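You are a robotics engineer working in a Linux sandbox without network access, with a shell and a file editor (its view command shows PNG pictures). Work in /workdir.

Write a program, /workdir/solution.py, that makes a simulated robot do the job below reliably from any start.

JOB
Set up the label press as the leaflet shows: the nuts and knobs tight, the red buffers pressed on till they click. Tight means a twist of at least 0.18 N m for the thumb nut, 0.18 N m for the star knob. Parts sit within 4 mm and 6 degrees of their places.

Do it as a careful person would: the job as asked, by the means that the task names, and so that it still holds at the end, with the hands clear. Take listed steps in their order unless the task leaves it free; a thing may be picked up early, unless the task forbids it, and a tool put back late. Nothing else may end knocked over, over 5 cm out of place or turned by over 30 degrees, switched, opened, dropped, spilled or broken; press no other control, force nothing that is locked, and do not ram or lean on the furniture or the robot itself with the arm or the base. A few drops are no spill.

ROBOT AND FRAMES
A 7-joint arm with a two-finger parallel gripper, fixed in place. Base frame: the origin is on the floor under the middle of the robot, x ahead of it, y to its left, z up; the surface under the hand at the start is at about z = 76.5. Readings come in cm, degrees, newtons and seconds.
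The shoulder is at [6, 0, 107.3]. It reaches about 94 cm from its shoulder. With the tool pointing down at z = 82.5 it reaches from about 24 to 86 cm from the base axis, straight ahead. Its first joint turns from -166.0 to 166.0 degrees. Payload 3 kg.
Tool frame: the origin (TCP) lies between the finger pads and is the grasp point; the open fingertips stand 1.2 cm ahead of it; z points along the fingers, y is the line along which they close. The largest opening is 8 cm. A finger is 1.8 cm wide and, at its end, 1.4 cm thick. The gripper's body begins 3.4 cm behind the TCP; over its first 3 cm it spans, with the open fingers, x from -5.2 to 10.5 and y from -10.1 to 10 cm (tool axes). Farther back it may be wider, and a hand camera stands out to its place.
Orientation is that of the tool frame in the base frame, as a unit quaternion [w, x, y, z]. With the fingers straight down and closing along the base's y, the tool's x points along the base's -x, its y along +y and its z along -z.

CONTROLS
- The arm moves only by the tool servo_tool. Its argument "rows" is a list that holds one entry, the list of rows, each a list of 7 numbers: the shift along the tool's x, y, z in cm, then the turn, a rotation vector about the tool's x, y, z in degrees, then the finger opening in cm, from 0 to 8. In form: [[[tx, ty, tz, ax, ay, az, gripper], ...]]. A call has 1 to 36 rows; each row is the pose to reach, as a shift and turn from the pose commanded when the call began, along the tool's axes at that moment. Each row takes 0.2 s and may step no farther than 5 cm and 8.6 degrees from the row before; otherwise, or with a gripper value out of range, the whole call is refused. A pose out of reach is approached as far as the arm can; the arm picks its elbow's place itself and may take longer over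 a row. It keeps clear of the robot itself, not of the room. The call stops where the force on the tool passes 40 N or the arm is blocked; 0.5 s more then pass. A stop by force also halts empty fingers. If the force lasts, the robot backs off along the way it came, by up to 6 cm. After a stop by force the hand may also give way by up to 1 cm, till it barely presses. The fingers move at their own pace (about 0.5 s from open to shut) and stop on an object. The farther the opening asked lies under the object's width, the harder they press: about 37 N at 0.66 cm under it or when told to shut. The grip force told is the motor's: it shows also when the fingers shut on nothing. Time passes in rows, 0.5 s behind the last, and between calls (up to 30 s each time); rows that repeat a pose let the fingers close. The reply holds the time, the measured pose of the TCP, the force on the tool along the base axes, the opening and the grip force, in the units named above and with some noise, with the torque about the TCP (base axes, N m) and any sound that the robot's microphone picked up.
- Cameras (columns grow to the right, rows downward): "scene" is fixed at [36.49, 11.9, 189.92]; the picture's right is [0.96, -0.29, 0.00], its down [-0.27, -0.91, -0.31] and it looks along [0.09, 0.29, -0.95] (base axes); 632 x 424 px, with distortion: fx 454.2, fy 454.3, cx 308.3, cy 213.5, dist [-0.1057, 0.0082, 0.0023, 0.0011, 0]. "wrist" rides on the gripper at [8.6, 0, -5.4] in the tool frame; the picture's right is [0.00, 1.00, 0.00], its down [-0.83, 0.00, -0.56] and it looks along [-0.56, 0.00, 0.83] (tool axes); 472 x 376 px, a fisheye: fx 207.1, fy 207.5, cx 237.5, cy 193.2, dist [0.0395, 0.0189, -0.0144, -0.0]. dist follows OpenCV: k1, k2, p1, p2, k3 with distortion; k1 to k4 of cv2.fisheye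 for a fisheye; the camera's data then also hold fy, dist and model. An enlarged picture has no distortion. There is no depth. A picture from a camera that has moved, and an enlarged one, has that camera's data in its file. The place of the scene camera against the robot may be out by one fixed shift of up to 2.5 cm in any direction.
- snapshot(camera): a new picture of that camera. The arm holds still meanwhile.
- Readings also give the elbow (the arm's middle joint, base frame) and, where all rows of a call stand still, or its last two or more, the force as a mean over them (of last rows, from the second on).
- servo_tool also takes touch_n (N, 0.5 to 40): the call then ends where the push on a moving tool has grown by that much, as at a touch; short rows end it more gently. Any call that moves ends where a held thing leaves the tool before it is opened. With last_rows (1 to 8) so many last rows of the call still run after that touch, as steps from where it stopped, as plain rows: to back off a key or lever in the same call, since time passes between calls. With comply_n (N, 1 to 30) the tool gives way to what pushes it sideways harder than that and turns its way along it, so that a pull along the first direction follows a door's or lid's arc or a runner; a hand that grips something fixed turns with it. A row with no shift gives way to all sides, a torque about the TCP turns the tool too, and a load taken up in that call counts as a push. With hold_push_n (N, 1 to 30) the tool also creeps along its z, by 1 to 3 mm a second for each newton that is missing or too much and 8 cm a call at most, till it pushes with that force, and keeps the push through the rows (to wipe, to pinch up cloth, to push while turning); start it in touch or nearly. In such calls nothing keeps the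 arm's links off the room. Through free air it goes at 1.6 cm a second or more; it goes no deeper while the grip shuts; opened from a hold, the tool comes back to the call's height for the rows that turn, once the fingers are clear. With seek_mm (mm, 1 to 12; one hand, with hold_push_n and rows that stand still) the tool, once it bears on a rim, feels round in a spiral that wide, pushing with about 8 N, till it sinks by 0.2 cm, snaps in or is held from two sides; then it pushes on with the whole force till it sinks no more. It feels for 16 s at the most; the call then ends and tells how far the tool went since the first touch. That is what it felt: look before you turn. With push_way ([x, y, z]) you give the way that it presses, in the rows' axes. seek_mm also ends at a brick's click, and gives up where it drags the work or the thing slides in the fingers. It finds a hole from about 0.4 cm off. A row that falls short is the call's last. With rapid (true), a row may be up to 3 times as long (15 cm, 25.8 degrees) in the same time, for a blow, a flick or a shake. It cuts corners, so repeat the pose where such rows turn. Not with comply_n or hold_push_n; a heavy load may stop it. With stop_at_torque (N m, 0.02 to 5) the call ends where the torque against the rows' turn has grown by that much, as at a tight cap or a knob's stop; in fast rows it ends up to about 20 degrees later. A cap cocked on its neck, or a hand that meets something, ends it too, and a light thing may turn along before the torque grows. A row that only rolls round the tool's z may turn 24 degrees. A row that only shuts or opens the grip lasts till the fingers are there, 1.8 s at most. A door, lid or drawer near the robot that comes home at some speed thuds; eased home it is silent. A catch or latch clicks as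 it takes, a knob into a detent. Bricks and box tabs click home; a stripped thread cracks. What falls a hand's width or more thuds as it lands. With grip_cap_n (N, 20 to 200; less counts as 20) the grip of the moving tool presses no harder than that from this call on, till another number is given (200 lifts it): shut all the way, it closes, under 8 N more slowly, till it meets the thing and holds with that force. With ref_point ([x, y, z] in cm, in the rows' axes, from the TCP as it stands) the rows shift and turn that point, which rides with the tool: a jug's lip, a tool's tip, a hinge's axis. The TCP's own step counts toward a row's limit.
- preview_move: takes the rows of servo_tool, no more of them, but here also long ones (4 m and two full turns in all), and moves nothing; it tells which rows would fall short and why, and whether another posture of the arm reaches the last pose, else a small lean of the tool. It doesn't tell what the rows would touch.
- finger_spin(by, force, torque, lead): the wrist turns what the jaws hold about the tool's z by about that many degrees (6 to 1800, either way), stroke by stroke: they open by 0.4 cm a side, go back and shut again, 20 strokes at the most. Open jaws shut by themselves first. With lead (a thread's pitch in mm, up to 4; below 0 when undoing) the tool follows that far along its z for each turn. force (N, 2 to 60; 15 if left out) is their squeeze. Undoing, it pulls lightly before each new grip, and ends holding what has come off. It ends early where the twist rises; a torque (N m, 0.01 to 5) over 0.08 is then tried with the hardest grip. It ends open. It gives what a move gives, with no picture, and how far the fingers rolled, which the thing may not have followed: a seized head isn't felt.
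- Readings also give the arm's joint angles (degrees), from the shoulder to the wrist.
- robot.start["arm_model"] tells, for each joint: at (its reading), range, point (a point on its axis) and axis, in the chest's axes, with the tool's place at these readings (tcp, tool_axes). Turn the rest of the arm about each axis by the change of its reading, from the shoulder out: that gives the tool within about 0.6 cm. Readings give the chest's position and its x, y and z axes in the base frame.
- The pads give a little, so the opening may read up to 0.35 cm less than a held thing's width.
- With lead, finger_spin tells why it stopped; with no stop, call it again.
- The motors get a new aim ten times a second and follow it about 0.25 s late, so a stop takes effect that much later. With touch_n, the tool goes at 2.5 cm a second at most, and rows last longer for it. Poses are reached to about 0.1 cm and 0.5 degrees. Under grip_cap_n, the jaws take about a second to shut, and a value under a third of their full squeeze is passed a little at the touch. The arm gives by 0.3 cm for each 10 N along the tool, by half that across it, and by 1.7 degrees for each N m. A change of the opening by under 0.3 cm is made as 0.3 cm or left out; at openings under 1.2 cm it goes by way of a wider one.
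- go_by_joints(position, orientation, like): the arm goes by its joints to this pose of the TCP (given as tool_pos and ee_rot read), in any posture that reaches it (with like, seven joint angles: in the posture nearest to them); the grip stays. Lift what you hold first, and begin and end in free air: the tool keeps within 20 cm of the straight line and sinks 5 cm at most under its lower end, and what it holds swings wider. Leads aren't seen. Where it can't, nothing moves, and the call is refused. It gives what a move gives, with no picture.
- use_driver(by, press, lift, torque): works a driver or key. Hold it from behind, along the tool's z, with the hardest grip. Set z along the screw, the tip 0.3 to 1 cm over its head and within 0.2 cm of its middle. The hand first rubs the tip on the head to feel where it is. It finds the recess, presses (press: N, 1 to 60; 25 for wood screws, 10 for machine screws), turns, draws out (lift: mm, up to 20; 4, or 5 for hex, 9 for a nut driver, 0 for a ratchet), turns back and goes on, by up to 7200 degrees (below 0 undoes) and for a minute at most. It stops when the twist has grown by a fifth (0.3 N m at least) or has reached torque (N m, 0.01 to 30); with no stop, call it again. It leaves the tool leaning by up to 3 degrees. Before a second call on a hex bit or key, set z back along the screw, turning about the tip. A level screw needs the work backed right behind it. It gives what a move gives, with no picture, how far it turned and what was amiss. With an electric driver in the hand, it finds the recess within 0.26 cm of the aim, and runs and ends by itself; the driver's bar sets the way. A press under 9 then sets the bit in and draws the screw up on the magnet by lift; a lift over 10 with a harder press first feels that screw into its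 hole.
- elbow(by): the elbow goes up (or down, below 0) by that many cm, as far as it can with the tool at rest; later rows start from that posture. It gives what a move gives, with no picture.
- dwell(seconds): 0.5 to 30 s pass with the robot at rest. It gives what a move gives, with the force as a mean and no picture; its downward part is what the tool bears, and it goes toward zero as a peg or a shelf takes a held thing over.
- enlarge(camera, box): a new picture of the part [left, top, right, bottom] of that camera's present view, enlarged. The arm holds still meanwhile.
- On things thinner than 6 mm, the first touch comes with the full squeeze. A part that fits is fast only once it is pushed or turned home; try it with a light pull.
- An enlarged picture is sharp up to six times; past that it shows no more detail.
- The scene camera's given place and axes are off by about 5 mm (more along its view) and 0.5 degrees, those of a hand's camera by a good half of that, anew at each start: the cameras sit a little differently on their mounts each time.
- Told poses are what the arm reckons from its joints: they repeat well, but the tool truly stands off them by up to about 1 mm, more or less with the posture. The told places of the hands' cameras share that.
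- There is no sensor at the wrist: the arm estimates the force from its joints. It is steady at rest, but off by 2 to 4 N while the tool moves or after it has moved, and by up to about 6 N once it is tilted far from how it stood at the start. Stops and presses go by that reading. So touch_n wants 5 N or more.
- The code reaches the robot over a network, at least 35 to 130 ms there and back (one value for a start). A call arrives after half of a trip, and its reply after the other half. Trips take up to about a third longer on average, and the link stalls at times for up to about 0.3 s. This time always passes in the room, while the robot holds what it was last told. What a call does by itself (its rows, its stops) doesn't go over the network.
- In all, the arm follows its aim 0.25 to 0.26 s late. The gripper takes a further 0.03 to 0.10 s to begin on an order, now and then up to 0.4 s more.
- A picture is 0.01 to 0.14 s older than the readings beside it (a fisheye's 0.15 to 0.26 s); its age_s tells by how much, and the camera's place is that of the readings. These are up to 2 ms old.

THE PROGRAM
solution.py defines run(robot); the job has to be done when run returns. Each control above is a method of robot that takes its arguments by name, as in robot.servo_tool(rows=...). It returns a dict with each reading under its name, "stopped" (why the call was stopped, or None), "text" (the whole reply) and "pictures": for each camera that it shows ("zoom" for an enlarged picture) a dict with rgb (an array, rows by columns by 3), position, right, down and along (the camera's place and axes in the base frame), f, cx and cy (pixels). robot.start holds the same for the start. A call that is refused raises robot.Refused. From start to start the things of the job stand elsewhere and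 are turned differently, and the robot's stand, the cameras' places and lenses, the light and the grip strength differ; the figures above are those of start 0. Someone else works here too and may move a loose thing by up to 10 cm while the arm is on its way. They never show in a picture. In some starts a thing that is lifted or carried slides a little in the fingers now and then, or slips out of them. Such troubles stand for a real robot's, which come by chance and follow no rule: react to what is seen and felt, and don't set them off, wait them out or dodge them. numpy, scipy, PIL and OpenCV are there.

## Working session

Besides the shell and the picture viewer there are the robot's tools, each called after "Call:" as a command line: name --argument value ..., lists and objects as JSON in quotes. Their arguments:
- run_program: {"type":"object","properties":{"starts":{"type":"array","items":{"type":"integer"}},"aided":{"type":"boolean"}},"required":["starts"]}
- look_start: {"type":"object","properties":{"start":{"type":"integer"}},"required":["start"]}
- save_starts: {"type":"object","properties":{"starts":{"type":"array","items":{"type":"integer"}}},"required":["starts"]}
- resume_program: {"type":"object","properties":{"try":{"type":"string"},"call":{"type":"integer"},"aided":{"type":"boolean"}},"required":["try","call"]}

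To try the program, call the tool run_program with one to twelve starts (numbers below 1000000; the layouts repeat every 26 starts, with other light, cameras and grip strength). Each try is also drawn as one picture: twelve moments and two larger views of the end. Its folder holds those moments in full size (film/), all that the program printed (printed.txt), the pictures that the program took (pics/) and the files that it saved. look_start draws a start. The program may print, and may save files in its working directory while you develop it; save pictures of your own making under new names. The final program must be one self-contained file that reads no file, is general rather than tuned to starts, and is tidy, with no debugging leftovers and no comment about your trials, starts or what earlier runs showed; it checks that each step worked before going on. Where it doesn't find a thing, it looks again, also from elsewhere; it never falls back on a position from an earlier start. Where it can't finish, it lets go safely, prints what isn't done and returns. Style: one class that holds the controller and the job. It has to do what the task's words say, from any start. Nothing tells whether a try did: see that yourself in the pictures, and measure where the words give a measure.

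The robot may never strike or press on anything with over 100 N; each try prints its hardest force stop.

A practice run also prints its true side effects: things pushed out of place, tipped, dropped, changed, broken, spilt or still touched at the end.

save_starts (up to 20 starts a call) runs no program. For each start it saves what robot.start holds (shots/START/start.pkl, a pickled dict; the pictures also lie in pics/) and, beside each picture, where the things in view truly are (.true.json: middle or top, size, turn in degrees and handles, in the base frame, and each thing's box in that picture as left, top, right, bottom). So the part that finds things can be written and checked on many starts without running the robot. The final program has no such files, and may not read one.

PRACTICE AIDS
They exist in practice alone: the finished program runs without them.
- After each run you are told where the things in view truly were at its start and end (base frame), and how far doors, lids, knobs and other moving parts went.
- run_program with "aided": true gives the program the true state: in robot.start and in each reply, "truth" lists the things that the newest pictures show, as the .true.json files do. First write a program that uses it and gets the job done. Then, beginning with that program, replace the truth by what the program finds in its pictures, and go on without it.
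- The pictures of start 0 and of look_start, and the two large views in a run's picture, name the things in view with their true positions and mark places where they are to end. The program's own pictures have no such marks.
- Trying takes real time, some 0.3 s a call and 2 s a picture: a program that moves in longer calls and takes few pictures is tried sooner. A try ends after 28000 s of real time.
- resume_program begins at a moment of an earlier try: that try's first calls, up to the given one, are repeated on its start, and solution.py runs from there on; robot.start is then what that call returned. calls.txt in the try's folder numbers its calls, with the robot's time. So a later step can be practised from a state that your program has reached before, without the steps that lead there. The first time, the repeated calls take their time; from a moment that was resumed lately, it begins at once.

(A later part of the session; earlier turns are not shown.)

Call:
run_program --starts '[1,0,5,9,12,7]'

```text
start 1: the program ran to its end; ended at 1511 s after 416 calls; force stops 0; side effects: none; picture: runs/013_start1/film.png
truly, at the start (base frame, cm): bearing block middle [78.0, 37.8, 76.0], turned 52.0 degrees; bearing strap middle [55.4, 6.9, 75.0], turned 58.0 degrees; guide peg middle [44.1, 17.9, 77.2], turned -166.0 degrees; bearing block middle [47.7, 23.2, 76.0], turned -155.0 degrees; bearing strap middle [71.3, 9.0, 75.0], turned -73.0 degrees; guide peg middle [67.8, 23.1, 77.2], turned 166.0 degrees; hinge arm middle [6.2, 62.4, 76.4], turned -45.0 degrees; label platen middle [57.6, 15.2, 75.3], turned -50.0 degrees; label screen middle [17.9, 82.2, 75.3], turned 156.0 degrees; screen clamp middle [3.6, 53.1, 75.0], turned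 -45.0 degrees; label squeegee middle [70.0, 40.8, 77.2], turned -136.0 degrees; sealed ink pot middle [81.7, 13.2, 76.6], turned 162.0 degrees; thumb nut middle [31.5, 21.2, 75.2], turned 147.0 degrees; rubber buffer middle [68.4, 3.6, 75.4], turned -146.0 degrees; thumb nut middle [64.3, 0.4, 75.2], turned -111.0 degrees; rubber buffer middle [54.6, 29.7, 75.4], turned 86.0 degrees
truly, at the end (base frame, cm): bearing block middle [35.3, 54.4, 78.0], turned 134.0 degrees; bearing strap middle [35.4, 54.5, 80.0], turned 133.0 degrees; guide peg middle [38.1, 29.8, 77.8], turned -150.0 degrees; bearing block middle [47.4, 42.4, 78.0], turned 135.0 degrees; bearing strap middle [47.3, 42.5, 80.0], turned -45.0 degrees; guide peg middle [22.7, 45.1, 77.8], turned -149.0 degrees; hinge arm middle [39.5, 46.6, 79.6], turned -45.0 degrees; label screen middle [32.6, 39.7, 79.1], turned -45.0 degrees; screen clamp middle [37.9, 44.9, 80.4], turned -45.0 degrees; label squeegee middle [43.2, 28.9, 79.2], turned -135.0 degrees; sealed ink pot middle [21.8, 50.2, 78.6], turned -138.0 degrees; thumb nut middle [36.7, 55.8, 81.2], turned 170.0 degrees; thumb nut middle [48.7, 43.8, 81.2], turned -50.0 degrees; rubber buffer middle [22.3, 39.3, 77.4], turned 112.0 degrees; star knob middle [35.4, 47.5, 81.8], turned 116.0 degrees; star knob middle [40.4, 42.5, 81.8], turned -27.0 degrees
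in: gap 0.12 off [ 0.09 -0.04] ['fingers rolled: 45.0', 'strokes: 2', 'stopped: the twist at the wrist rose to the torque asked for'] 1158.5
   placed support 0.93 [ 0.12 -0.03  0.05] [ 3.000e-01  1.000e-01 -1.341e+02]
STEP 15 knob t 1163.0 call 340 cpu 72
  remeasured support 0.79 [ 0.01  0.04 -0.01 -0.04 -0.    0.27]
  pick knob support 0.86 [-0.09  0.08 -0.24] tilt 0 roll 104 w 2.8 cost 0.0
   width 2.83 grip 29.1 F [0.0, -1.8, 2.2] at [-0.02 -0.    0.09]
   in hand 0.90 [-0.09  0.01 -0.03  0.13 -0.89  1.04] | free 0.90 [-0.02  0.   -0.08] [ 0.3 -0.8  1.1] 
   over: entry 0.55 off [0.03 0.01]
   lowered: gap 0.61 off [-0.04  0.11] [-0.   0.2 -0.1] F [0.4, -1.6, 2.1] 
   rolled: gap 0.55 off [-0.04 -0.11] F [2.5, -1.4, 3.2]
   pulled: rise 0.11 F [1.6, -0.1, -4.7]
   spin: gap 0.34 off [-0.07  0.06] ['fingers rolled: 950.0', 'strokes: 6'] 1263.4
   spin: gap 0.11 off [0.05 0.06] ['fingers rolled: 900.0', 'strokes: 6'] 1324.3
   spin: gap 0.09 off [ 0.2  -0.03] ['fingers rolled: 22.0', 'strokes: 2', 'stopped: the twist at the wrist rose to the torque asked for'] 1344.7
   PROBE servo [(241.9, 0.2), (240.3, 0.24), (238.9, 0.04), (237.3, 0.18), (236.1, 0.18), (234.4, 0.07), (232.7, 0.34), (231.6, 0.23)]
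   PROBE 0.3 ['fingers rolled: 90.0', 'strokes: 2'] []
   PROBE 0.45 ['fingers rolled: 90.0', 'strokes: 2'] []
   PROBE 0.6 ['fingers rolled: 90.0', 'strokes: 2'] []
   PROBE 0.9 ['fingers rolled: 90.0', 'strokes: 2'] []
   PROBE 1.5 ['fingers rolled: 90.0', 'strokes: 2'] []
   placed support 0.33 [-0.06 -0.06  0.02] [-0.1  0.1 87.4]
STEP 16 pot t 1442.4 call 381 cpu 75
  pick pot support 0.79 [ 0.01  0.09 -0.  ] tilt 0 roll 20 w 4.2 cost 0.0
   width 4.03 grip 29.1 F [0.6, -1.8, 2.5] at [-0.   -0.    0.06]
   in hand 0.84 [-0.14  0.    0.01 -0.51 -0.58  0.  ] | free 0.79 [-0.19  0.01  0.04] [-1.2 -0.6 -0. ] 
   over: entry 0.91 off [-0.04  0.  ]
   lowered: gap 0.02 off [0.08 0.01] [ 0.  -0.1  0. ] F [0.2, -1.3, 2.1] 
   placed support 0.90 [-0.09 -0.07 -0.03] [-0.1  0.3  0. ]
STEP 17 squeegee t 1477.5 call 398 cpu 77
  pick squeegee support 0.91 [ 0.1   0.02 -0.51] tilt 0 roll 12 w 1.8 cost 1.5
   width 1.76 grip 29.1 F [-0.1, -1.5, 3.6] at [ 0.09  0.   -0.01]
   in hand 0.94 [ 0.02  0.02 -0.01 -0.64  0.06  0.12] | free 0.94 [ 0.04  0.03 -0.08] [-0.6 -0.2  0. ] 
   over: entry 1.60 off [-0.   -0.08]
   lowered: gap 0.04 off [0.06 0.05] [ 0.1 -0.1  0.2] F [-0.3, -1.5, 3.6] 
   placed support 0.81 [0.08 0.04 0.03] [ 0.1 -0.4 -0.1]
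The label press is set up.

start 0: the program ran to its end; ended at 371 s after 179 calls; force stops 0; side effects: none; picture: runs/013_start0/film.png
truly, at the start (base frame, cm): bearing block middle [61.4, 51.8, 76.0], turned 68.0 degrees; bearing strap middle [69.8, 1.9, 75.0], turned -103.0 degrees; guide peg middle [64.8, 32.5, 77.2], turned -33.0 degrees; bearing block middle [66.7, 23.2, 76.0], turned -10.0 degrees; bearing strap middle [86.8, 35.6, 75.0], turned 89.0 degrees; guide peg middle [47.4, 61.1, 77.2], turned -95.0 degrees; hinge arm middle [6.4, 70.4, 76.4], turned -52.0 degrees; label platen middle [57.2, 26.9, 75.3], turned 56.0 degrees; label screen middle [23.5, 83.1, 75.3], turned -115.0 degrees; screen clamp middle [7.3, 55.9, 75.0], turned -66.0 degrees; label squeegee middle [70.1, 15.9, 77.2], turned -149.0 degrees; sealed ink pot middle [72.2, 44.7, 76.6], turned 18.0 degrees; thumb nut middle [22.1, 38.2, 75.2], turned 50.0 degrees; rubber buffer middle [31.0, 29.9, 75.4], turned 84.0 degrees; thumb nut middle [77.6, 7.0, 75.2], turned -170.0 degrees; rubber buffer middle [45.1, 21.1, 75.4], turned 155.0 degrees
truly, at the end (base frame, cm): bearing block middle [38.9, 57.9, 78.0], turned 135.0 degrees; bearing strap middle [51.0, 46.0, 80.0], turned -45.0 degrees; guide peg middle [64.8, 32.5, 77.2], turned -33.0 degrees; bearing block middle [50.9, 45.9, 78.0], turned -45.0 degrees; bearing strap middle [65.6, 42.6, 76.1], turned 19.0 degrees; hinge arm middle [43.1, 50.0, 79.6], turned -45.0 degrees; label platen middle [57.2, 26.9, 75.3], turned 56.0 degrees; label screen middle [23.5, 83.1, 75.3], turned -115.0 degrees; screen clamp middle [7.3, 55.9, 75.0], turned -66.0 degrees; label squeegee middle [70.1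, 15.9, 77.2], turned -149.0 degrees; sealed ink pot middle [72.2, 44.7, 76.6], turned 18.0 degrees; thumb nut middle [22.1, 38.2, 75.2], turned 50.0 degrees; rubber buffer middle [31.0, 29.9, 75.4], turned 84.0 degrees; thumb nut middle [77.6, 7.0, 75.2], turned -170.0 degrees; rubber buffer middle [45.1, 21.1, 75.4], turned 155.0 degrees; star knob middle [55.5, 13.9, 75.4], turned -42.0 degrees
] tilt 0 roll 40 w 2.3 cost 0.7
   width 2.39 grip 36.8 F [-0.3, -1.1, 0.2] at [0.04 0.   0.96]
   in hand 0.93 [ 0.02  0.01 -0.02 -0.04  0.45  0.2 ] | free 0.92 [ 0.03 -0.01 -0.06] [0.3 0.3 0.3] 
   over: entry 1.76 off [0.03 0.  ]
   lowered: gap -0.03 off [-0.02  0.03] [-0.1 -0.2 -0.1] F [0.4, 0.6, -1.5] 
   placed support 0.88 [-0.05  0.07  0.03] [ 0.3 -0.2 -0.1]
STEP 3 strap t 211.7 call 96 cpu 40
  pick strap support 1.00 [ 0.04  0.06 -0.04] tilt 0 roll 75 w 6.2 cost 0.7
   width 6.16 grip 36.7 F [-0.1, -0.3, -0.5] at [0.03 0.   0.84]
   in hand 0.91 [ 0.04  0.03 -0.02 -0.05 -0.28  0.02] | free 0.91 [ 0.06  0.03 -0.03] [-0.1 -0.3 -0.1] 
   over: entry 1.60 off [-0.04  0.03]
   lowered: gap 0.04 off [ 0.07 -0.1 ] [ 0.1  0.4 -0.1] F [-0.7, -0.8, -0.1] 
   placed support 0.97 [ 0.06 -0.08  0.07] [ 0.1 -0.1 -0.2]
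STEP 4 strap t 246.9 call 113 cpu 46
  shifting strap
  pick strap support 1.00 [ 0.03 -0.    0.  ] tilt 30 roll 145 w 2.2 cost 6.5
   width 2.09 grip 37.3 F [-1.7, 1.0, -2.2] at [-0.57  0.    1.05]
   stopped: stopped in row 8: the held thing left the tool; the commanded pose is now the measured one 264.0
Setback: the strap slipped out of the fingers
STEP 4 strap t 269.2 call 125 cpu 50
  pick strap support 0.24 [-0.02 -0.1  -0.16] tilt 10 roll 75 w 2.2 cost 4.8
Setback: the strap is not where it was
STEP 4 strap t 284.5 call 132 cpu 53
  pick strap support 0.34 [-0.16 -0.06 -3.62] tilt 0 roll 71 w 2.2 cost 3.7
Setback: the strap is not where it was
STEP 4 strap t 297.3 call 139 cpu 56
  pick strap support 0.28 [-0.14 -0.07 -2.85] tilt 0 roll 70 w 2.2 cost 3.7
Setback: the strap is not where it was
STEP 4 strap t 310.2 call 146 cpu 60
  pick strap support 0.27 [-0.12 -0.08 -2.62] tilt 0 roll 70 w 2.2 cost 3.7
Setback: the strap is not where it was
STEP 4 strap t 323.1 call 153 cpu 63
  pick strap support 0.35 [-0.16 -0.08 -3.19] tilt 0 roll 70 w 2.2 cost 3.7
Setback: the strap is not where it was
STEP 4 strap t 336.0 call 160 cpu 67
  pick strap support 0.34 [-0.15 -0.07 -3.51] tilt 0 roll 70 w 2.2 cost 3.7
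Setback: the strap is not where it was
STEP 4 strap t 348.2 call 167 cpu 70
  pick strap support 0.32 [-0.18 -0.09 -3.81] tilt 0 roll 71 w 2.2 cost 3.7
Setback: the strap is not where it was
STEP 4 strap t 360.8 call 174 cpu 73
  pick strap support 0.34 [-0.15 -0.09 -3.69] tilt 0 roll 70 w 2.2 cost 3.7
Setback: the strap is not where it was
Not done: strap, nut, nut, platen, buffer, buffer, peg, peg, screen, clamp, knob, knob, pot, squeegee

start 5: the program ran to its end; ended at 1426 s after 435 calls; force stops 2, the hardest at 40 N; side effects: none; picture: runs/013_start5/film.png
truly, at the start (base frame, cm): bearing block middle [66.6, 17.5, 76.0], turned 5.0 degrees; bearing strap middle [57.6, 8.7, 75.0], turned -69.0 degrees; guide peg middle [76.6, 36.1, 77.2], turned -144.0 degrees; bearing block middle [92.6, 11.2, 76.0], turned 11.0 degrees; bearing strap middle [90.0, 1.5, 75.0], turned 58.0 degrees; guide peg middle [72.5, 39.8, 77.2], turned 73.0 degrees; hinge arm middle [25.9, 55.9, 76.4], turned 146.0 degrees; label platen middle [74.6, 20.2, 75.3], turned -45.0 degrees; label screen middle [34.8, 71.8, 75.3], turned -50.0 degrees; screen clamp middle [10.0, 54.2, 75.0], turned -16.0 degrees; label squeegee middle [67.4, 38.5, 77.2], turned 141.0 degrees; sealed ink pot middle [88.3, 31.8, 76.6], turned -179.0 degrees; thumb nut middle [69.7, 1.8, 75.2], turned 140.0 degrees; rubber buffer middle [75.3, 11.8, 75.4], turned -30.0 degrees; thumb nut middle [42.6, 17.3, 75.2], turned -67.0 degrees; rubber buffer middle [61.4, 14.2, 75.4], turned 35.0 degrees
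truly, at the end (base frame, cm): bearing block middle [61.5, 35.3, 78.0], turned -45.0 degrees; bearing strap middle [61.5, 35.3, 80.0], turned -47.0 degrees; guide peg middle [36.9, 38.1, 77.8], turned -116.0 degrees; bearing block middle [49.5, 47.3, 78.0], turned -45.0 degrees; bearing strap middle [49.4, 47.4, 80.0], turned 135.0 degrees; guide peg middle [52.3, 22.7, 77.8], turned 42.0 degrees; hinge arm middle [53.6, 39.5, 79.6], turned -45.0 degrees; label screen middle [46.8, 32.6, 79.1], turned -45.0 degrees; screen clamp middle [52.0, 37.9, 80.4], turned -44.0 degrees; label squeegee middle [57.4, 21.8, 79.2], turned 45.0 degrees; sealed ink pot middle [35.9, 43.2, 78.6], turned -149.0 degrees; thumb nut middle [62.9, 36.7, 81.2], turned 171.0 degrees; thumb nut middle [50.8, 48.7, 81.2], turned -63.0 degrees; star knob middle [49.5, 40.4, 81.8], turned 43.0 degrees; star knob middle [54.5, 35.5, 81.8], turned 2.0 degrees; peg stand middle [82.0, 23.3, 75.4], turned -45.0 degrees
0.02] ['stops so far: 2, the hardest at 40 N', 'fingers rolled: 56.0', 'strokes: 2', 'stopped: the twist at the wrist rose to the torque asked for'] 1324.1
   placed support 0.91 [ 0.13 -0.04  0.05] [   0.    -0.5 -139.2]
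STEP 16 pot t 1328.4 call 382 cpu 87
  shifting pot
  pick pot support 0.83 [ 0.01  0.01 -0.  ] tilt 35 roll 170 w 4.2 cost 4.4
   width 4.05 grip 38.8 F [-1.2, 0.1, 0.1] at [-0.03  0.   -0.03]
   in hand 0.71 [-0.07 -0.02  0.04  0.09 -0.83  0.24] | free 0.96 [-0.66  0.01 -0.22] [ -0.1 -10.8  -0.1] SLID
   miss [ 3.8 -0.  -3.6] [-0. -8.  0.] [-142.6, -42.4, 163.9, 109.8, 53.2, -8.0, -205.9] nts allow a turn about the tool's z of: [340.0, -120.0]
chest position: [0.01, 0.02, 107.29]
chest axes: [[1.0, 0.0, -0.0001], [0.0, 1.0, 0.0], [0.0001, 0.0, 1.0]]
stops so far: 2, the hardest at 40 N
Setback: the arm did not get where it was sent
   miss [ 3.1 -7.7 -4.6] [-1. -7. -0.] [-143.7, -42.4, 164.6, 109.9, 52.6, -9.1, -206.2] es)
joints allow a turn about the tool's z of: [340.0, -120.0]
chest position: [0.01, 0.02, 107.29]
chest axes: [[1.0, 0.0, 0.0], [0.0, 1.0, 0.0], [0.0, 0.0, 1.0]]
stops so far: 2, the hardest at 40 N
Setback: the arm did not get where it was sent
   in hand 0.93 [ 0.02  0.01  0.   -0.08 -0.06 -0.33] | free 0.95 [0.02 0.02 0.  ] [-0.3 -0.  -0.3] 
   lowered: gap 1.48 off [ 0.09 -0.  ] [-0.   0.7 -0.3] F [0.5, 0.7, -1.2] 
STEP 16 pot t 1362.7 call 399 cpu 92
  pick pot support 0.80 [0.12 0.09 0.  ] tilt 0 roll 19 w 4.2 cost 0.0
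   width 4.03 grip 39.3 F [0.6, 0.9, -0.2] at [ 0.02  0.   -0.  ]
   in hand 0.76 [-0.13  0.04  0.03 -0.52 -0.45  0.  ] | free 0.74 [-0.25  0.03  0.08] [-0.5 -1.2  0. ] 
   over: entry 0.91 off [ 0.07 -0.05]
   lowered: gap 0.00 off [-0.02 -0.  ] [0.2 0.3 0.1] F [0.5, 0.9, 2.1] 
   placed support 0.88 [-0.13 -0.07 -0.01] [-0.2  0.3  0.1]
STEP 17 squeegee t 1394.2 call 416 cpu 96
  pick squeegee support 0.93 [-0.05 -0.04  1.39] tilt 0 roll 108 w 1.8 cost 1.9
   width 1.75 grip 38.8 F [1.3, 0.4, 0.5] at [0.01 0.   0.5 ]
   in hand 0.94 [-0.05  0.01 -0.   -0.1   0.17  0.16] | free 0.93 [ 0.02  0.01 -0.17] [ 0.1 -0.4  0.1] 
   over: entry 1.60 off [-0.03  0.03]
   lowered: gap 1.47 off [ 0.09 -0.04] [-0.1  0.2  0.2] F [1.1, 1.2, 0.3] 
   stopped: stopped in row 3: it sank and bears again, or is held from two sides; the commanded pose is now the measured one 1420.0
   seek: gap -0.02 off [0.26 0.07] F [1.9, -0.2, 0.7] []
   placed support 0.89 [0.27 0.04 0.01] [-0.2 -0.8 -0.3]
The label press is set up.

start 9: the program ran to its end; ended at 1108 s after 378 calls; force stops 1, the hardest at 40 N; side effects: none; picture: runs/013_start9/film.png
truly, at the start (base frame, cm): bearing block middle [38.6, 13.7, 76.0], turned -101.0 degrees; bearing strap middle [54.7, 9.3, 75.0], turned 52.0 degrees; guide peg middle [43.7, 55.7, 75.2], turned 137.0 degrees; bearing block middle [63.3, 0.6, 76.0], turned 5.0 degrees; bearing strap middle [67.8, 7.6, 75.0], turned 143.0 degrees; guide peg middle [67.6, 39.5, 77.2], turned 63.0 degrees; hinge arm middle [6.9, 62.5, 76.4], turned -42.0 degrees; label platen middle [58.6, 28.4, 75.3], turned 138.0 degrees; label screen middle [20.1, 71.2, 75.3], turned -43.0 degrees; screen clamp middle [6.4, 51.7, 75.0], turned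 -41.0 degrees; label squeegee middle [80.6, 20.6, 77.2], turned -12.0 degrees; sealed ink pot middle [61.4, 15.7, 76.6], turned 115.0 degrees; thumb nut middle [67.1, 20.6, 75.2], turned -126.0 degrees; rubber buffer middle [44.2, 9.9, 75.4], turned 37.0 degrees; thumb nut middle [48.5, 6.9, 75.2], turned 169.0 degrees; rubber buffer middle [30.3, 22.4, 75.4], turned -67.0 degrees
truly, at the end (base frame, cm): bearing block middle [47.4, 42.4, 78.0], turned -45.0 degrees; bearing strap middle [35.4, 54.5, 80.0], turned 135.0 degrees; guide peg middle [14.9, 56.0, 75.2], turned -3.0 degrees; bearing block middle [35.4, 54.4, 78.0], turned 135.0 degrees; bearing strap middle [47.4, 42.4, 80.0], turned 134.0 degrees; guide peg middle [38.1, 29.8, 77.8], turned 78.0 degrees; hinge arm middle [39.5, 46.5, 79.6], turned -45.0 degrees; label platen middle [32.6, 39.6, 77.3], turned 135.0 degrees; label screen middle [20.1, 71.2, 75.3], turned -43.0 degrees; screen clamp middle [6.4, 51.7, 75.0], turned -41.0 degrees; label squeegee middle [80.6, 20.6, 77.2], turned -12.0 degrees; sealed ink pot middle [61.4, 15.7, 76.6], turned 115.0 degrees; thumb nut middle [36.7, 55.8, 81.2], turned 42.0 degrees; rubber buffer middle [32.2, 29.3, 77.4], turned 67.0 degrees; thumb nut middle [48.7, 43.8, 81.2], turned -155.0 degrees; rubber buffer middle [22.3, 39.2, 77.4], turned -39.0 degrees
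 grip 22.5 F [-0.3, -0.8, 0.0] at [-0.05  0.    0.54]
   in hand 1.00 [-0.07  0.04 -0.02 -1.44 -0.01  0.65] | free 1.00 [-0.01  0.04 -0.07] [-1.1  0.1  0.9] 
   lowered: gap 0.03 off [-0.03 -0.03] [-0.3 -0.2  0.1] F [0.6, -0.9, 0.4] 
STEP 11 peg t 943.4 call 299 cpu 70
  shifting peg
  pick peg support 0.80 [-0.05 -0.03  2.09] tilt 0 roll 99 w 5.4 cost 5.4
   width 5.36 grip 23.4 F [-0.7, -0.2, 0.6] at [0.02 0.   0.52]
   in hand 1.00 [-0.03  0.06 -0.   -0.1   0.01  1.16] | free 1.00 [-0.03  0.06 -0.  ] [-0.1  0.4  1.1] 
   lowered: gap 0.01 off [-0.01  0.08] [-0.1 -0.3  0.2] F [-0.8, 0.2, 1.8] 
STEP 11 peg t 966.9 call 312 cpu 72
  shifting peg
  pick peg support 0.87 [-0.1  -0.    2.26] tilt 0 roll 97 w 5.4 cost 5.4
   width 5.32 grip 23.4 F [0.0, 0.4, 0.2] at [-0.01  0.    0.5 ]
   in hand 1.00 [-0.04  0.07  0.    0.36  0.01  0.71] | free 1.00 [-0.03  0.06 -0.01] [0.6 0.4 0.9] 
   lowered: gap 0.04 off [-0.04  0.03] [-0.1  0.2 -0.1] F [0.2, -0.4, 1.4] 
STEP 11 peg t 990.8 call 325 cpu 76
  shifting peg
  pick peg support 0.90 [-0.07  0.    1.54] tilt 0 roll 97 w 5.4 cost 5.4
   width 5.32 grip 23.6 F [0.1, -0.3, -0.2] at [-0.01  0.    0.55]
   in hand 1.00 [0.03 0.08 0.   0.2  0.01 0.56] | free 1.00 [ 0.05  0.08 -0.01] [0.3 0.2 0.7] 
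   lowered: gap 0.01 off [-0.01  0.  ] [ 0.3  0.  -0. ] F [0.8, -0.4, 1.7] 
STEP 11 peg t 1014.6 call 338 cpu 78
  shifting peg
  pick peg support 0.96 [-0.06  0.03  1.32] tilt 0 roll 97 w 5.4 cost 5.4
   width 5.36 grip 22.7 F [-0.7, 0.9, 2.7] at [-0.08  0.    0.52]
   in hand 1.00 [ 0.02  0.05 -0.01 -1.31 -0.01  1.23] | free 1.00 [ 0.06  0.05 -0.04] [-1.3  0.4  1.3] 
   lowered: gap 0.04 off [-0.04 -0.01] [-0.1 -0.   0. ] F [-0.5, 0.0, 0.7] 
STEP 11 peg t 1038.6 call 351 cpu 82
  shifting peg
  pick peg support 0.83 [ 0.09  0.02 -2.82] tilt 0 roll -83 w 5.4 cost 5.4
   width 5.32 grip 22.8 F [-1.2, -0.3, -0.7] at [-0.08  0.    0.53]
   in hand 1.00 [-0.09 -0.05 -0.01 -0.38  0.01 -0.75] | free 1.00 [-0.03 -0.05 -0.05] [-0.9  0.8 -1.4] 
   lowered: gap -0.03 off [0.03 0.05] [-0.2 -0.1 -0.1] F [-0.2, -0.4, 1.3] 
STEP 11 peg t 1072.0 call 364 cpu 85
  shifting peg
  pick peg support 0.83 [0.18 0.   3.37] tilt 0 roll -79 w 5.4 cost 5.4
   width 5.32 grip 22.7 F [0.2, 1.3, -0.2] at [0.05 0.   0.54]
   in hand 1.00 [-0.09  0.04 -0.01 -0.83  0.    1.1 ] | free 1.00 [-0.01  0.04 -0.07] [-0.5  0.8  1.5] 
   lowered: gap -0.05 off [ 0.05 -0.03] [0.1 0.  0.3] F [0.1, 0.0, 0.1] 
Not done: peg, screen, clamp, knob, knob, pot, squeegee

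start 12: the program ran to its end; ended at 1439 s after 423 calls; force stops 0; side effects: none; picture: runs/013_start12/film.png
truly, at the start (base frame, cm): bearing block middle [53.1, 13.7, 76.0], turned 108.0 degrees; bearing strap middle [81.5, 10.1, 75.0], turned 88.0 degrees; guide peg middle [58.6, 51.4, 77.2], turned -17.0 degrees; bearing block middle [42.4, 18.4, 76.0], turned -115.0 degrees; bearing strap middle [79.5, -0.2, 75.0], turned 55.0 degrees; guide peg middle [76.2, 5.5, 77.2], turned 124.0 degrees; hinge arm middle [17.6, 55.5, 76.4], turned -43.0 degrees; label platen middle [69.6, 23.8, 75.3], turned -36.0 degrees; label screen middle [27.0, 78.8, 75.3], turned -15.0 degrees; screen clamp middle [15.3, 44.9, 75.0], turned 145.0 degrees; label squeegee middle [75.9, 17.5, 77.2], turned -141.0 degrees; sealed ink pot middle [88.4, 34.3, 76.6], turned 155.0 degrees; thumb nut middle [70.8, 37.7, 75.2], turned -22.0 degrees; rubber buffer middle [61.0, 13.8, 75.4], turned -43.0 degrees; thumb nut middle [65.2, 0.7, 75.2], turned -79.0 degrees; rubber buffer middle [59.9, 20.5, 75.4], turned -59.0 degrees
truly, at the end (base frame, cm): bearing strap middle [58.0, 38.9, 80.0], turned 135.0 degrees; guide peg middle [33.3, 41.6, 77.8], turned 12.0 degrees; bearing block middle [46.0, 50.9, 78.0], turned -45.0 degrees; bearing strap middle [46.0, 50.9, 80.0], turned 135.0 degrees; hinge arm middle [50.1, 43.0, 79.6], turned -45.0 degrees; label screen middle [43.3, 36.1, 79.1], turned -45.0 degrees; screen clamp middle [48.5, 41.4, 80.4], turned 135.0 degrees; label squeegee middle [75.9, 17.5, 77.2], turned -141.0 degrees; sealed ink pot middle [88.4, 34.3, 76.6], turned 155.0 degrees; thumb nut middle [47.3, 52.3, 81.2], turned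 172.0 degrees; thumb nut middle [59.3, 40.2, 81.2], turned -24.0 degrees; star knob middle [51.0, 39.0, 81.8], turned -29.0 degrees; star knob middle [46.0, 43.9, 81.8], turned -171.0 degrees; peg stand middle [78.5, 26.9, 75.4], turned -45.0 degrees; leaflet middle [68.1, 61.5, 87.8], turned -47.0 degrees
0, 107.3]
chest axes: [[1.0, -0.0001, 0.0], [0.0001, 1.0, 0.0], [0.0, 0.0, 1.0]]
Setback: the arm did not get where it was sent
STEP 16 pot t 1381.8 call 389 cpu 91
  shifting pot
   miss [ 1.3 -0.1 -4. ] [ -1. -10.   0.] [-146.9, -67.4, 163.1, 58.0, 37.2, 23.6, -208.4] er); short by 1.1 cm and 3.0 degrees)
joints allow a turn about the tool's z of: [330.0, 0.0]
chest position: [0.01, -0.0, 107.3]
chest axes: [[1.0, -0.0001, 0.0], [0.0001, 1.0, 0.0], [0.0, 0.0, 1.0]]
Setback: the arm did not get where it was sent
STEP 16 pot t 1391.6 call 395 cpu 93
  shifting pot
   miss [ 1.2 -0.  -4. ] [ -1. -10.   0.] [-147.2, -67.2, 163.8, 58.3, 37.2, 23.0, -208.8]  shoulder); short by 1.1 cm and 3.0 degrees)
joints allow a turn about the tool's z of: [330.0, 0.0]
chest position: [0.01, -0.0, 107.3]
chest axes: [[1.0, 0.0, 0.0], [0.0, 1.0, 0.0], [0.0, 0.0, 1.0]]
Setback: the arm did not get where it was sent
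STEP 16 pot t 1401.4 call 401 cpu 95
  shifting pot
   miss [ 1.3 -0.  -4. ] [ -1. -10.   0.] [-147.1, -67.3, 163.6, 58.1, 37.0, 23.3, -208.5] er); short by 1.1 cm and 3.0 degrees)
joints allow a turn about the tool's z of: [330.0, 0.0]
chest position: [0.01, -0.0, 107.3]
chest axes: [[1.0, -0.0001, 0.0], [0.0001, 1.0, 0.0], [0.0, 0.0, 1.0]]
Setback: the arm did not get where it was sent
STEP 16 pot t 1411.4 call 407 cpu 98
  shifting pot
   miss [ 1.3 -0.1 -4. ] [ -1. -10.   0.] [-147.2, -67.4, 163.6, 57.8, 37.2, 23.4, -208.7]  shoulder); short by 1.0 cm and 3.0 degrees)
joints allow a turn about the tool's z of: [330.0, 0.0]
chest position: [0.01, -0.0, 107.3]
chest axes: [[1.0, 0.0, 0.0], [0.0, 1.0, 0.0], [0.0, 0.0, 1.0]]
Setback: the arm did not get where it was sent
STEP 16 pot t 1421.1 call 413 cpu 100
  shifting pot
   miss [ 1.3 -0.1 -4. ] [ -0. -10.   0.] [-146.9, -67.5, 163.0, 57.7, 38.4, 23.7, -209.1] er); short by 1.0 cm and 4.0 degrees)
joints allow a turn about the tool's z of: [330.0, 0.0]
chest position: [0.01, -0.0, 107.3]
chest axes: [[1.0, -0.0001, 0.0], [0.0001, 1.0, 0.0], [0.0, 0.0, 1.0]]
Setback: the arm did not get where it was sent
STEP 16 pot t 1430.9 call 419 cpu 102
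  shifting pot
   miss [ 1.3 -0.  -4. ] [ -1. -10.   0.] [-147.0, -67.5, 163.3, 57.8, 37.3, 23.5, -208.5] er); short by 1.0 cm and 3.0 degrees)
joints allow a turn about the tool's z of: [330.0, 0.0]
chest position: [0.02, -0.0, 107.3]
chest axes: [[1.0, -0.0001, 0.0], [0.0001, 1.0, 0.0], [0.0, 0.0, 1.0]]
Setback: the arm did not get where it was sent
Not done: pot, squeegee

start 7: the program ran to its end; ended at 1521 s after 431 calls; force stops 1, the hardest at 40 N; side effects: none; picture: runs/013_start7/film.png
truly, at the start (base frame, cm): bearing block middle [61.7, 39.2, 76.0], turned -104.0 degrees; bearing strap middle [76.7, 12.5, 75.0], turned 154.0 degrees; guide peg middle [41.7, 13.9, 77.2], turned 80.0 degrees; bearing block middle [58.4, -3.3, 76.0], turned 152.0 degrees; bearing strap middle [52.7, 0.0, 75.0], turned -64.0 degrees; guide peg middle [76.2, 36.9, 77.2], turned -86.0 degrees; hinge arm middle [7.9, 54.8, 76.4], turned -51.0 degrees; label platen middle [59.9, 17.2, 75.3], turned -53.0 degrees; label screen middle [25.1, 71.5, 75.3], turned -30.0 degrees; screen clamp middle [3.6, 47.2, 75.0], turned 130.0 degrees; label squeegee middle [77.9, 31.9, 77.2], turned -115.0 degrees; sealed ink pot middle [56.2, 7.9, 76.6], turned -15.0 degrees; thumb nut middle [51.0, 12.8, 75.2], turned -178.0 degrees; rubber buffer middle [70.4, 9.8, 75.4], turned -72.0 degrees; thumb nut middle [67.2, 4.7, 75.2], turned -36.0 degrees; rubber buffer middle [36.2, 9.2, 75.4], turned 65.0 degrees
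truly, at the end (base frame, cm): bearing block middle [35.4, 47.3, 78.0], turned -45.0 degrees; bearing strap middle [35.3, 47.3, 80.0], turned 134.0 degrees; guide peg middle [38.1, 22.7, 77.8], turned 102.0 degrees; bearing block middle [47.4, 35.3, 78.0], turned 135.0 degrees; bearing strap middle [47.4, 35.4, 80.0], turned -45.0 degrees; guide peg middle [22.7, 38.1, 77.8], turned -56.0 degrees; hinge arm middle [39.5, 39.5, 79.6], turned -45.0 degrees; label screen middle [32.7, 32.6, 79.1], turned -44.0 degrees; screen clamp middle [37.9, 38.0, 80.4], turned 136.0 degrees; label squeegee middle [43.2, 21.8, 79.2], turned -135.0 degrees; sealed ink pot middle [21.8, 43.2, 78.6], turned 45.0 degrees; thumb nut middle [48.7, 36.7, 81.3], turned -58.0 degrees; thumb nut middle [36.7, 48.7, 81.2], turned 9.0 degrees; star knob middle [40.4, 35.5, 81.8], turned -168.0 degrees; star knob middle [35.4, 40.4, 81.8], turned 124.0 degrees; peg stand middle [67.9, 23.3, 75.4], turned -45.0 degrees
0.04]
   in hand 0.90 [-0.09 -0.   -0.04  0.17 -0.66 -0.9 ] | free 0.92 [ 0.    0.   -0.09] [ 0.1 -0.4 -0.9] 
   over: entry 0.55 off [-0.02  0.01]
   lowered: gap 0.61 off [0.02 0.08] [ 0.  -0.1 -0.2] F [-1.4, -0.7, 1.1] 
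   rolled: gap 0.53 off [-0.06 -0.06] F [-3.6, -1.1, 5.5]
   pulled: rise 0.17 F [-1.8, 1.0, -6.4]
   spin: gap 0.26 off [-0.1   0.07] ['stops so far: 1, the hardest at 40 N', 'fingers rolled: 950.0', 'strokes: 6'] 1263.8
   spin: gap 0.03 off [-0.07  0.11] ['stops so far: 1, the hardest at 40 N', 'fingers rolled: 900.0', 'strokes: 6'] 1324.9
   spin: gap 0.05 off [-0.01  0.02] ['stops so far: 1, the hardest at 40 N', 'fingers rolled: 22.0', 'strokes: 2', 'stopped: the twist at the wrist rose to the torque asked for'] 1345.7
   PROBE servo [(228.8, 0.2), (227.4, 0.28), (225.8, 0.33), (224.5, 0.53), (222.7, 0.48), (221.5, 0.41), (220.0, 0.46), (218.5, 0.43)]
   PROBE 0.3 ['stops so far: 1, the hardest at 40 N', 'fingers rolled: 2.0', 'strokes: 2', 'stopped: the twist at the wrist rose to the torque asked for'] []
   PROBE 0.45 ['stops so far: 1, the hardest at 40 N', 'fingers rolled: 90.0', 'strokes: 2'] []
   PROBE 0.6 ['stops so far: 1, the hardest at 40 N', 'fingers rolled: 90.0', 'strokes: 2'] []
   PROBE 0.9 ['stops so far: 1, the hardest at 40 N', 'fingers rolled: 90.0', 'strokes: 2'] []
   PROBE 1.5 ['stops so far: 1, the hardest at 40 N', 'fingers rolled: 60.0', 'strokes: 3', 'stopped: it turns too hard, or the strokes slip, at about 0.48 N m'] []
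   placed support 0.22 [ 0.4  -0.12  0.01] [-0.2  0.1 81.4]
STEP 16 pot t 1455.0 call 396 cpu 86
  pick pot support 0.75 [0.03 0.04 0.  ] tilt 0 roll 21 w 4.2 cost 0.0
   width 4.03 grip 22.9 F [-1.7, 0.0, 2.2] at [-0.04  0.    0.03]
   in hand 0.77 [-0.08  0.02  0.02 -0.54 -0.44 -0.01] | free 0.80 [-0.15  0.03  0.05] [-1.5 -0.3 -0.1] 
   over: entry 0.91 off [-0.08 -0.01]
   lowered: gap 0.02 off [ 0.06 -0.  ] [-0.1  0.1  0.2] F [-1.7, 0.7, 2.0] 
   placed support 0.91 [-0.05 -0.08 -0.03] [-0.1  0.3  0.2]
STEP 17 squeegee t 1486.9 call 413 cpu 89
  pick squeegee support 0.90 [ 0.03 -0.01 -0.68] tilt 0 roll 42 w 1.8 cost 0.1
   width 1.76 grip 23.0 F [-1.0, -0.6, 1.5] at [-0.04  0.    0.05]
   in hand 0.94 [ 0.01 -0.03 -0.01 -0.15  0.43 -0.09] | free 0.94 [ 0.06 -0.04 -0.11] [-0.1  0.4  0.1] 
   over: entry 1.60 off [ 0.02 -0.06]
   lowered: gap 0.03 off [ 0.01 -0.01] [ 0.1  0.1 -0.1] F [-2.3, 0.7, 1.5] 
   placed support 0.84 [0.07 0.   0.01] [-0.2 -0.6 -0.6]
The label press is set up.
```

```bash
cd /workdir; ls; wc -l src/*.py dev/*.py; ls runs | tail -20
```

```text
dev
pics
runs
shots
solution.py
src
start0
   311 src/a_geo.py
   284 src/b_models.py
   187 src/c_vision.py
   751 src/d_job.py
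    61 dev/base.py
    16 dev/build.py
   148 dev/collect.py
    45 dev/colours.py
   448 dev/d_job_v1.py
    12 dev/e1.py
    22 dev/e2.py
    26 dev/e3.py
    18 dev/e4.py
    27 dev/fit_board.py
    22 dev/fit_board2.py
    48 dev/fit_parts.py
    59 dev/fitdims.py
   284 dev/geo.py
    89 dev/hooks.py
  1553 dev/lib.py
    12 dev/maps.py
    12 dev/mont.py
     4 dev/pick.py
    11 dev/show.py
    20 dev/t1.py
    14 dev/t2.py
    12 dev/t3.py
    14 dev/t4.py
    18 dev/t5.py
    56 dev/testplan.py
    54 dev/testrec.py
    35 dev/util.py
    25 dev/view0.py
    20 dev/x1.py
    14 dev/x2.py
  4732 total
007_start1
008_start2
009_start0
009_start1
010_start12
010_start15
010_start3
010_start5
010_start6
010_start8
010_start9
011_start1
011_start10
012_start1
013_start0
013_start1
013_start12
013_start5
013_start7
013_start9
```

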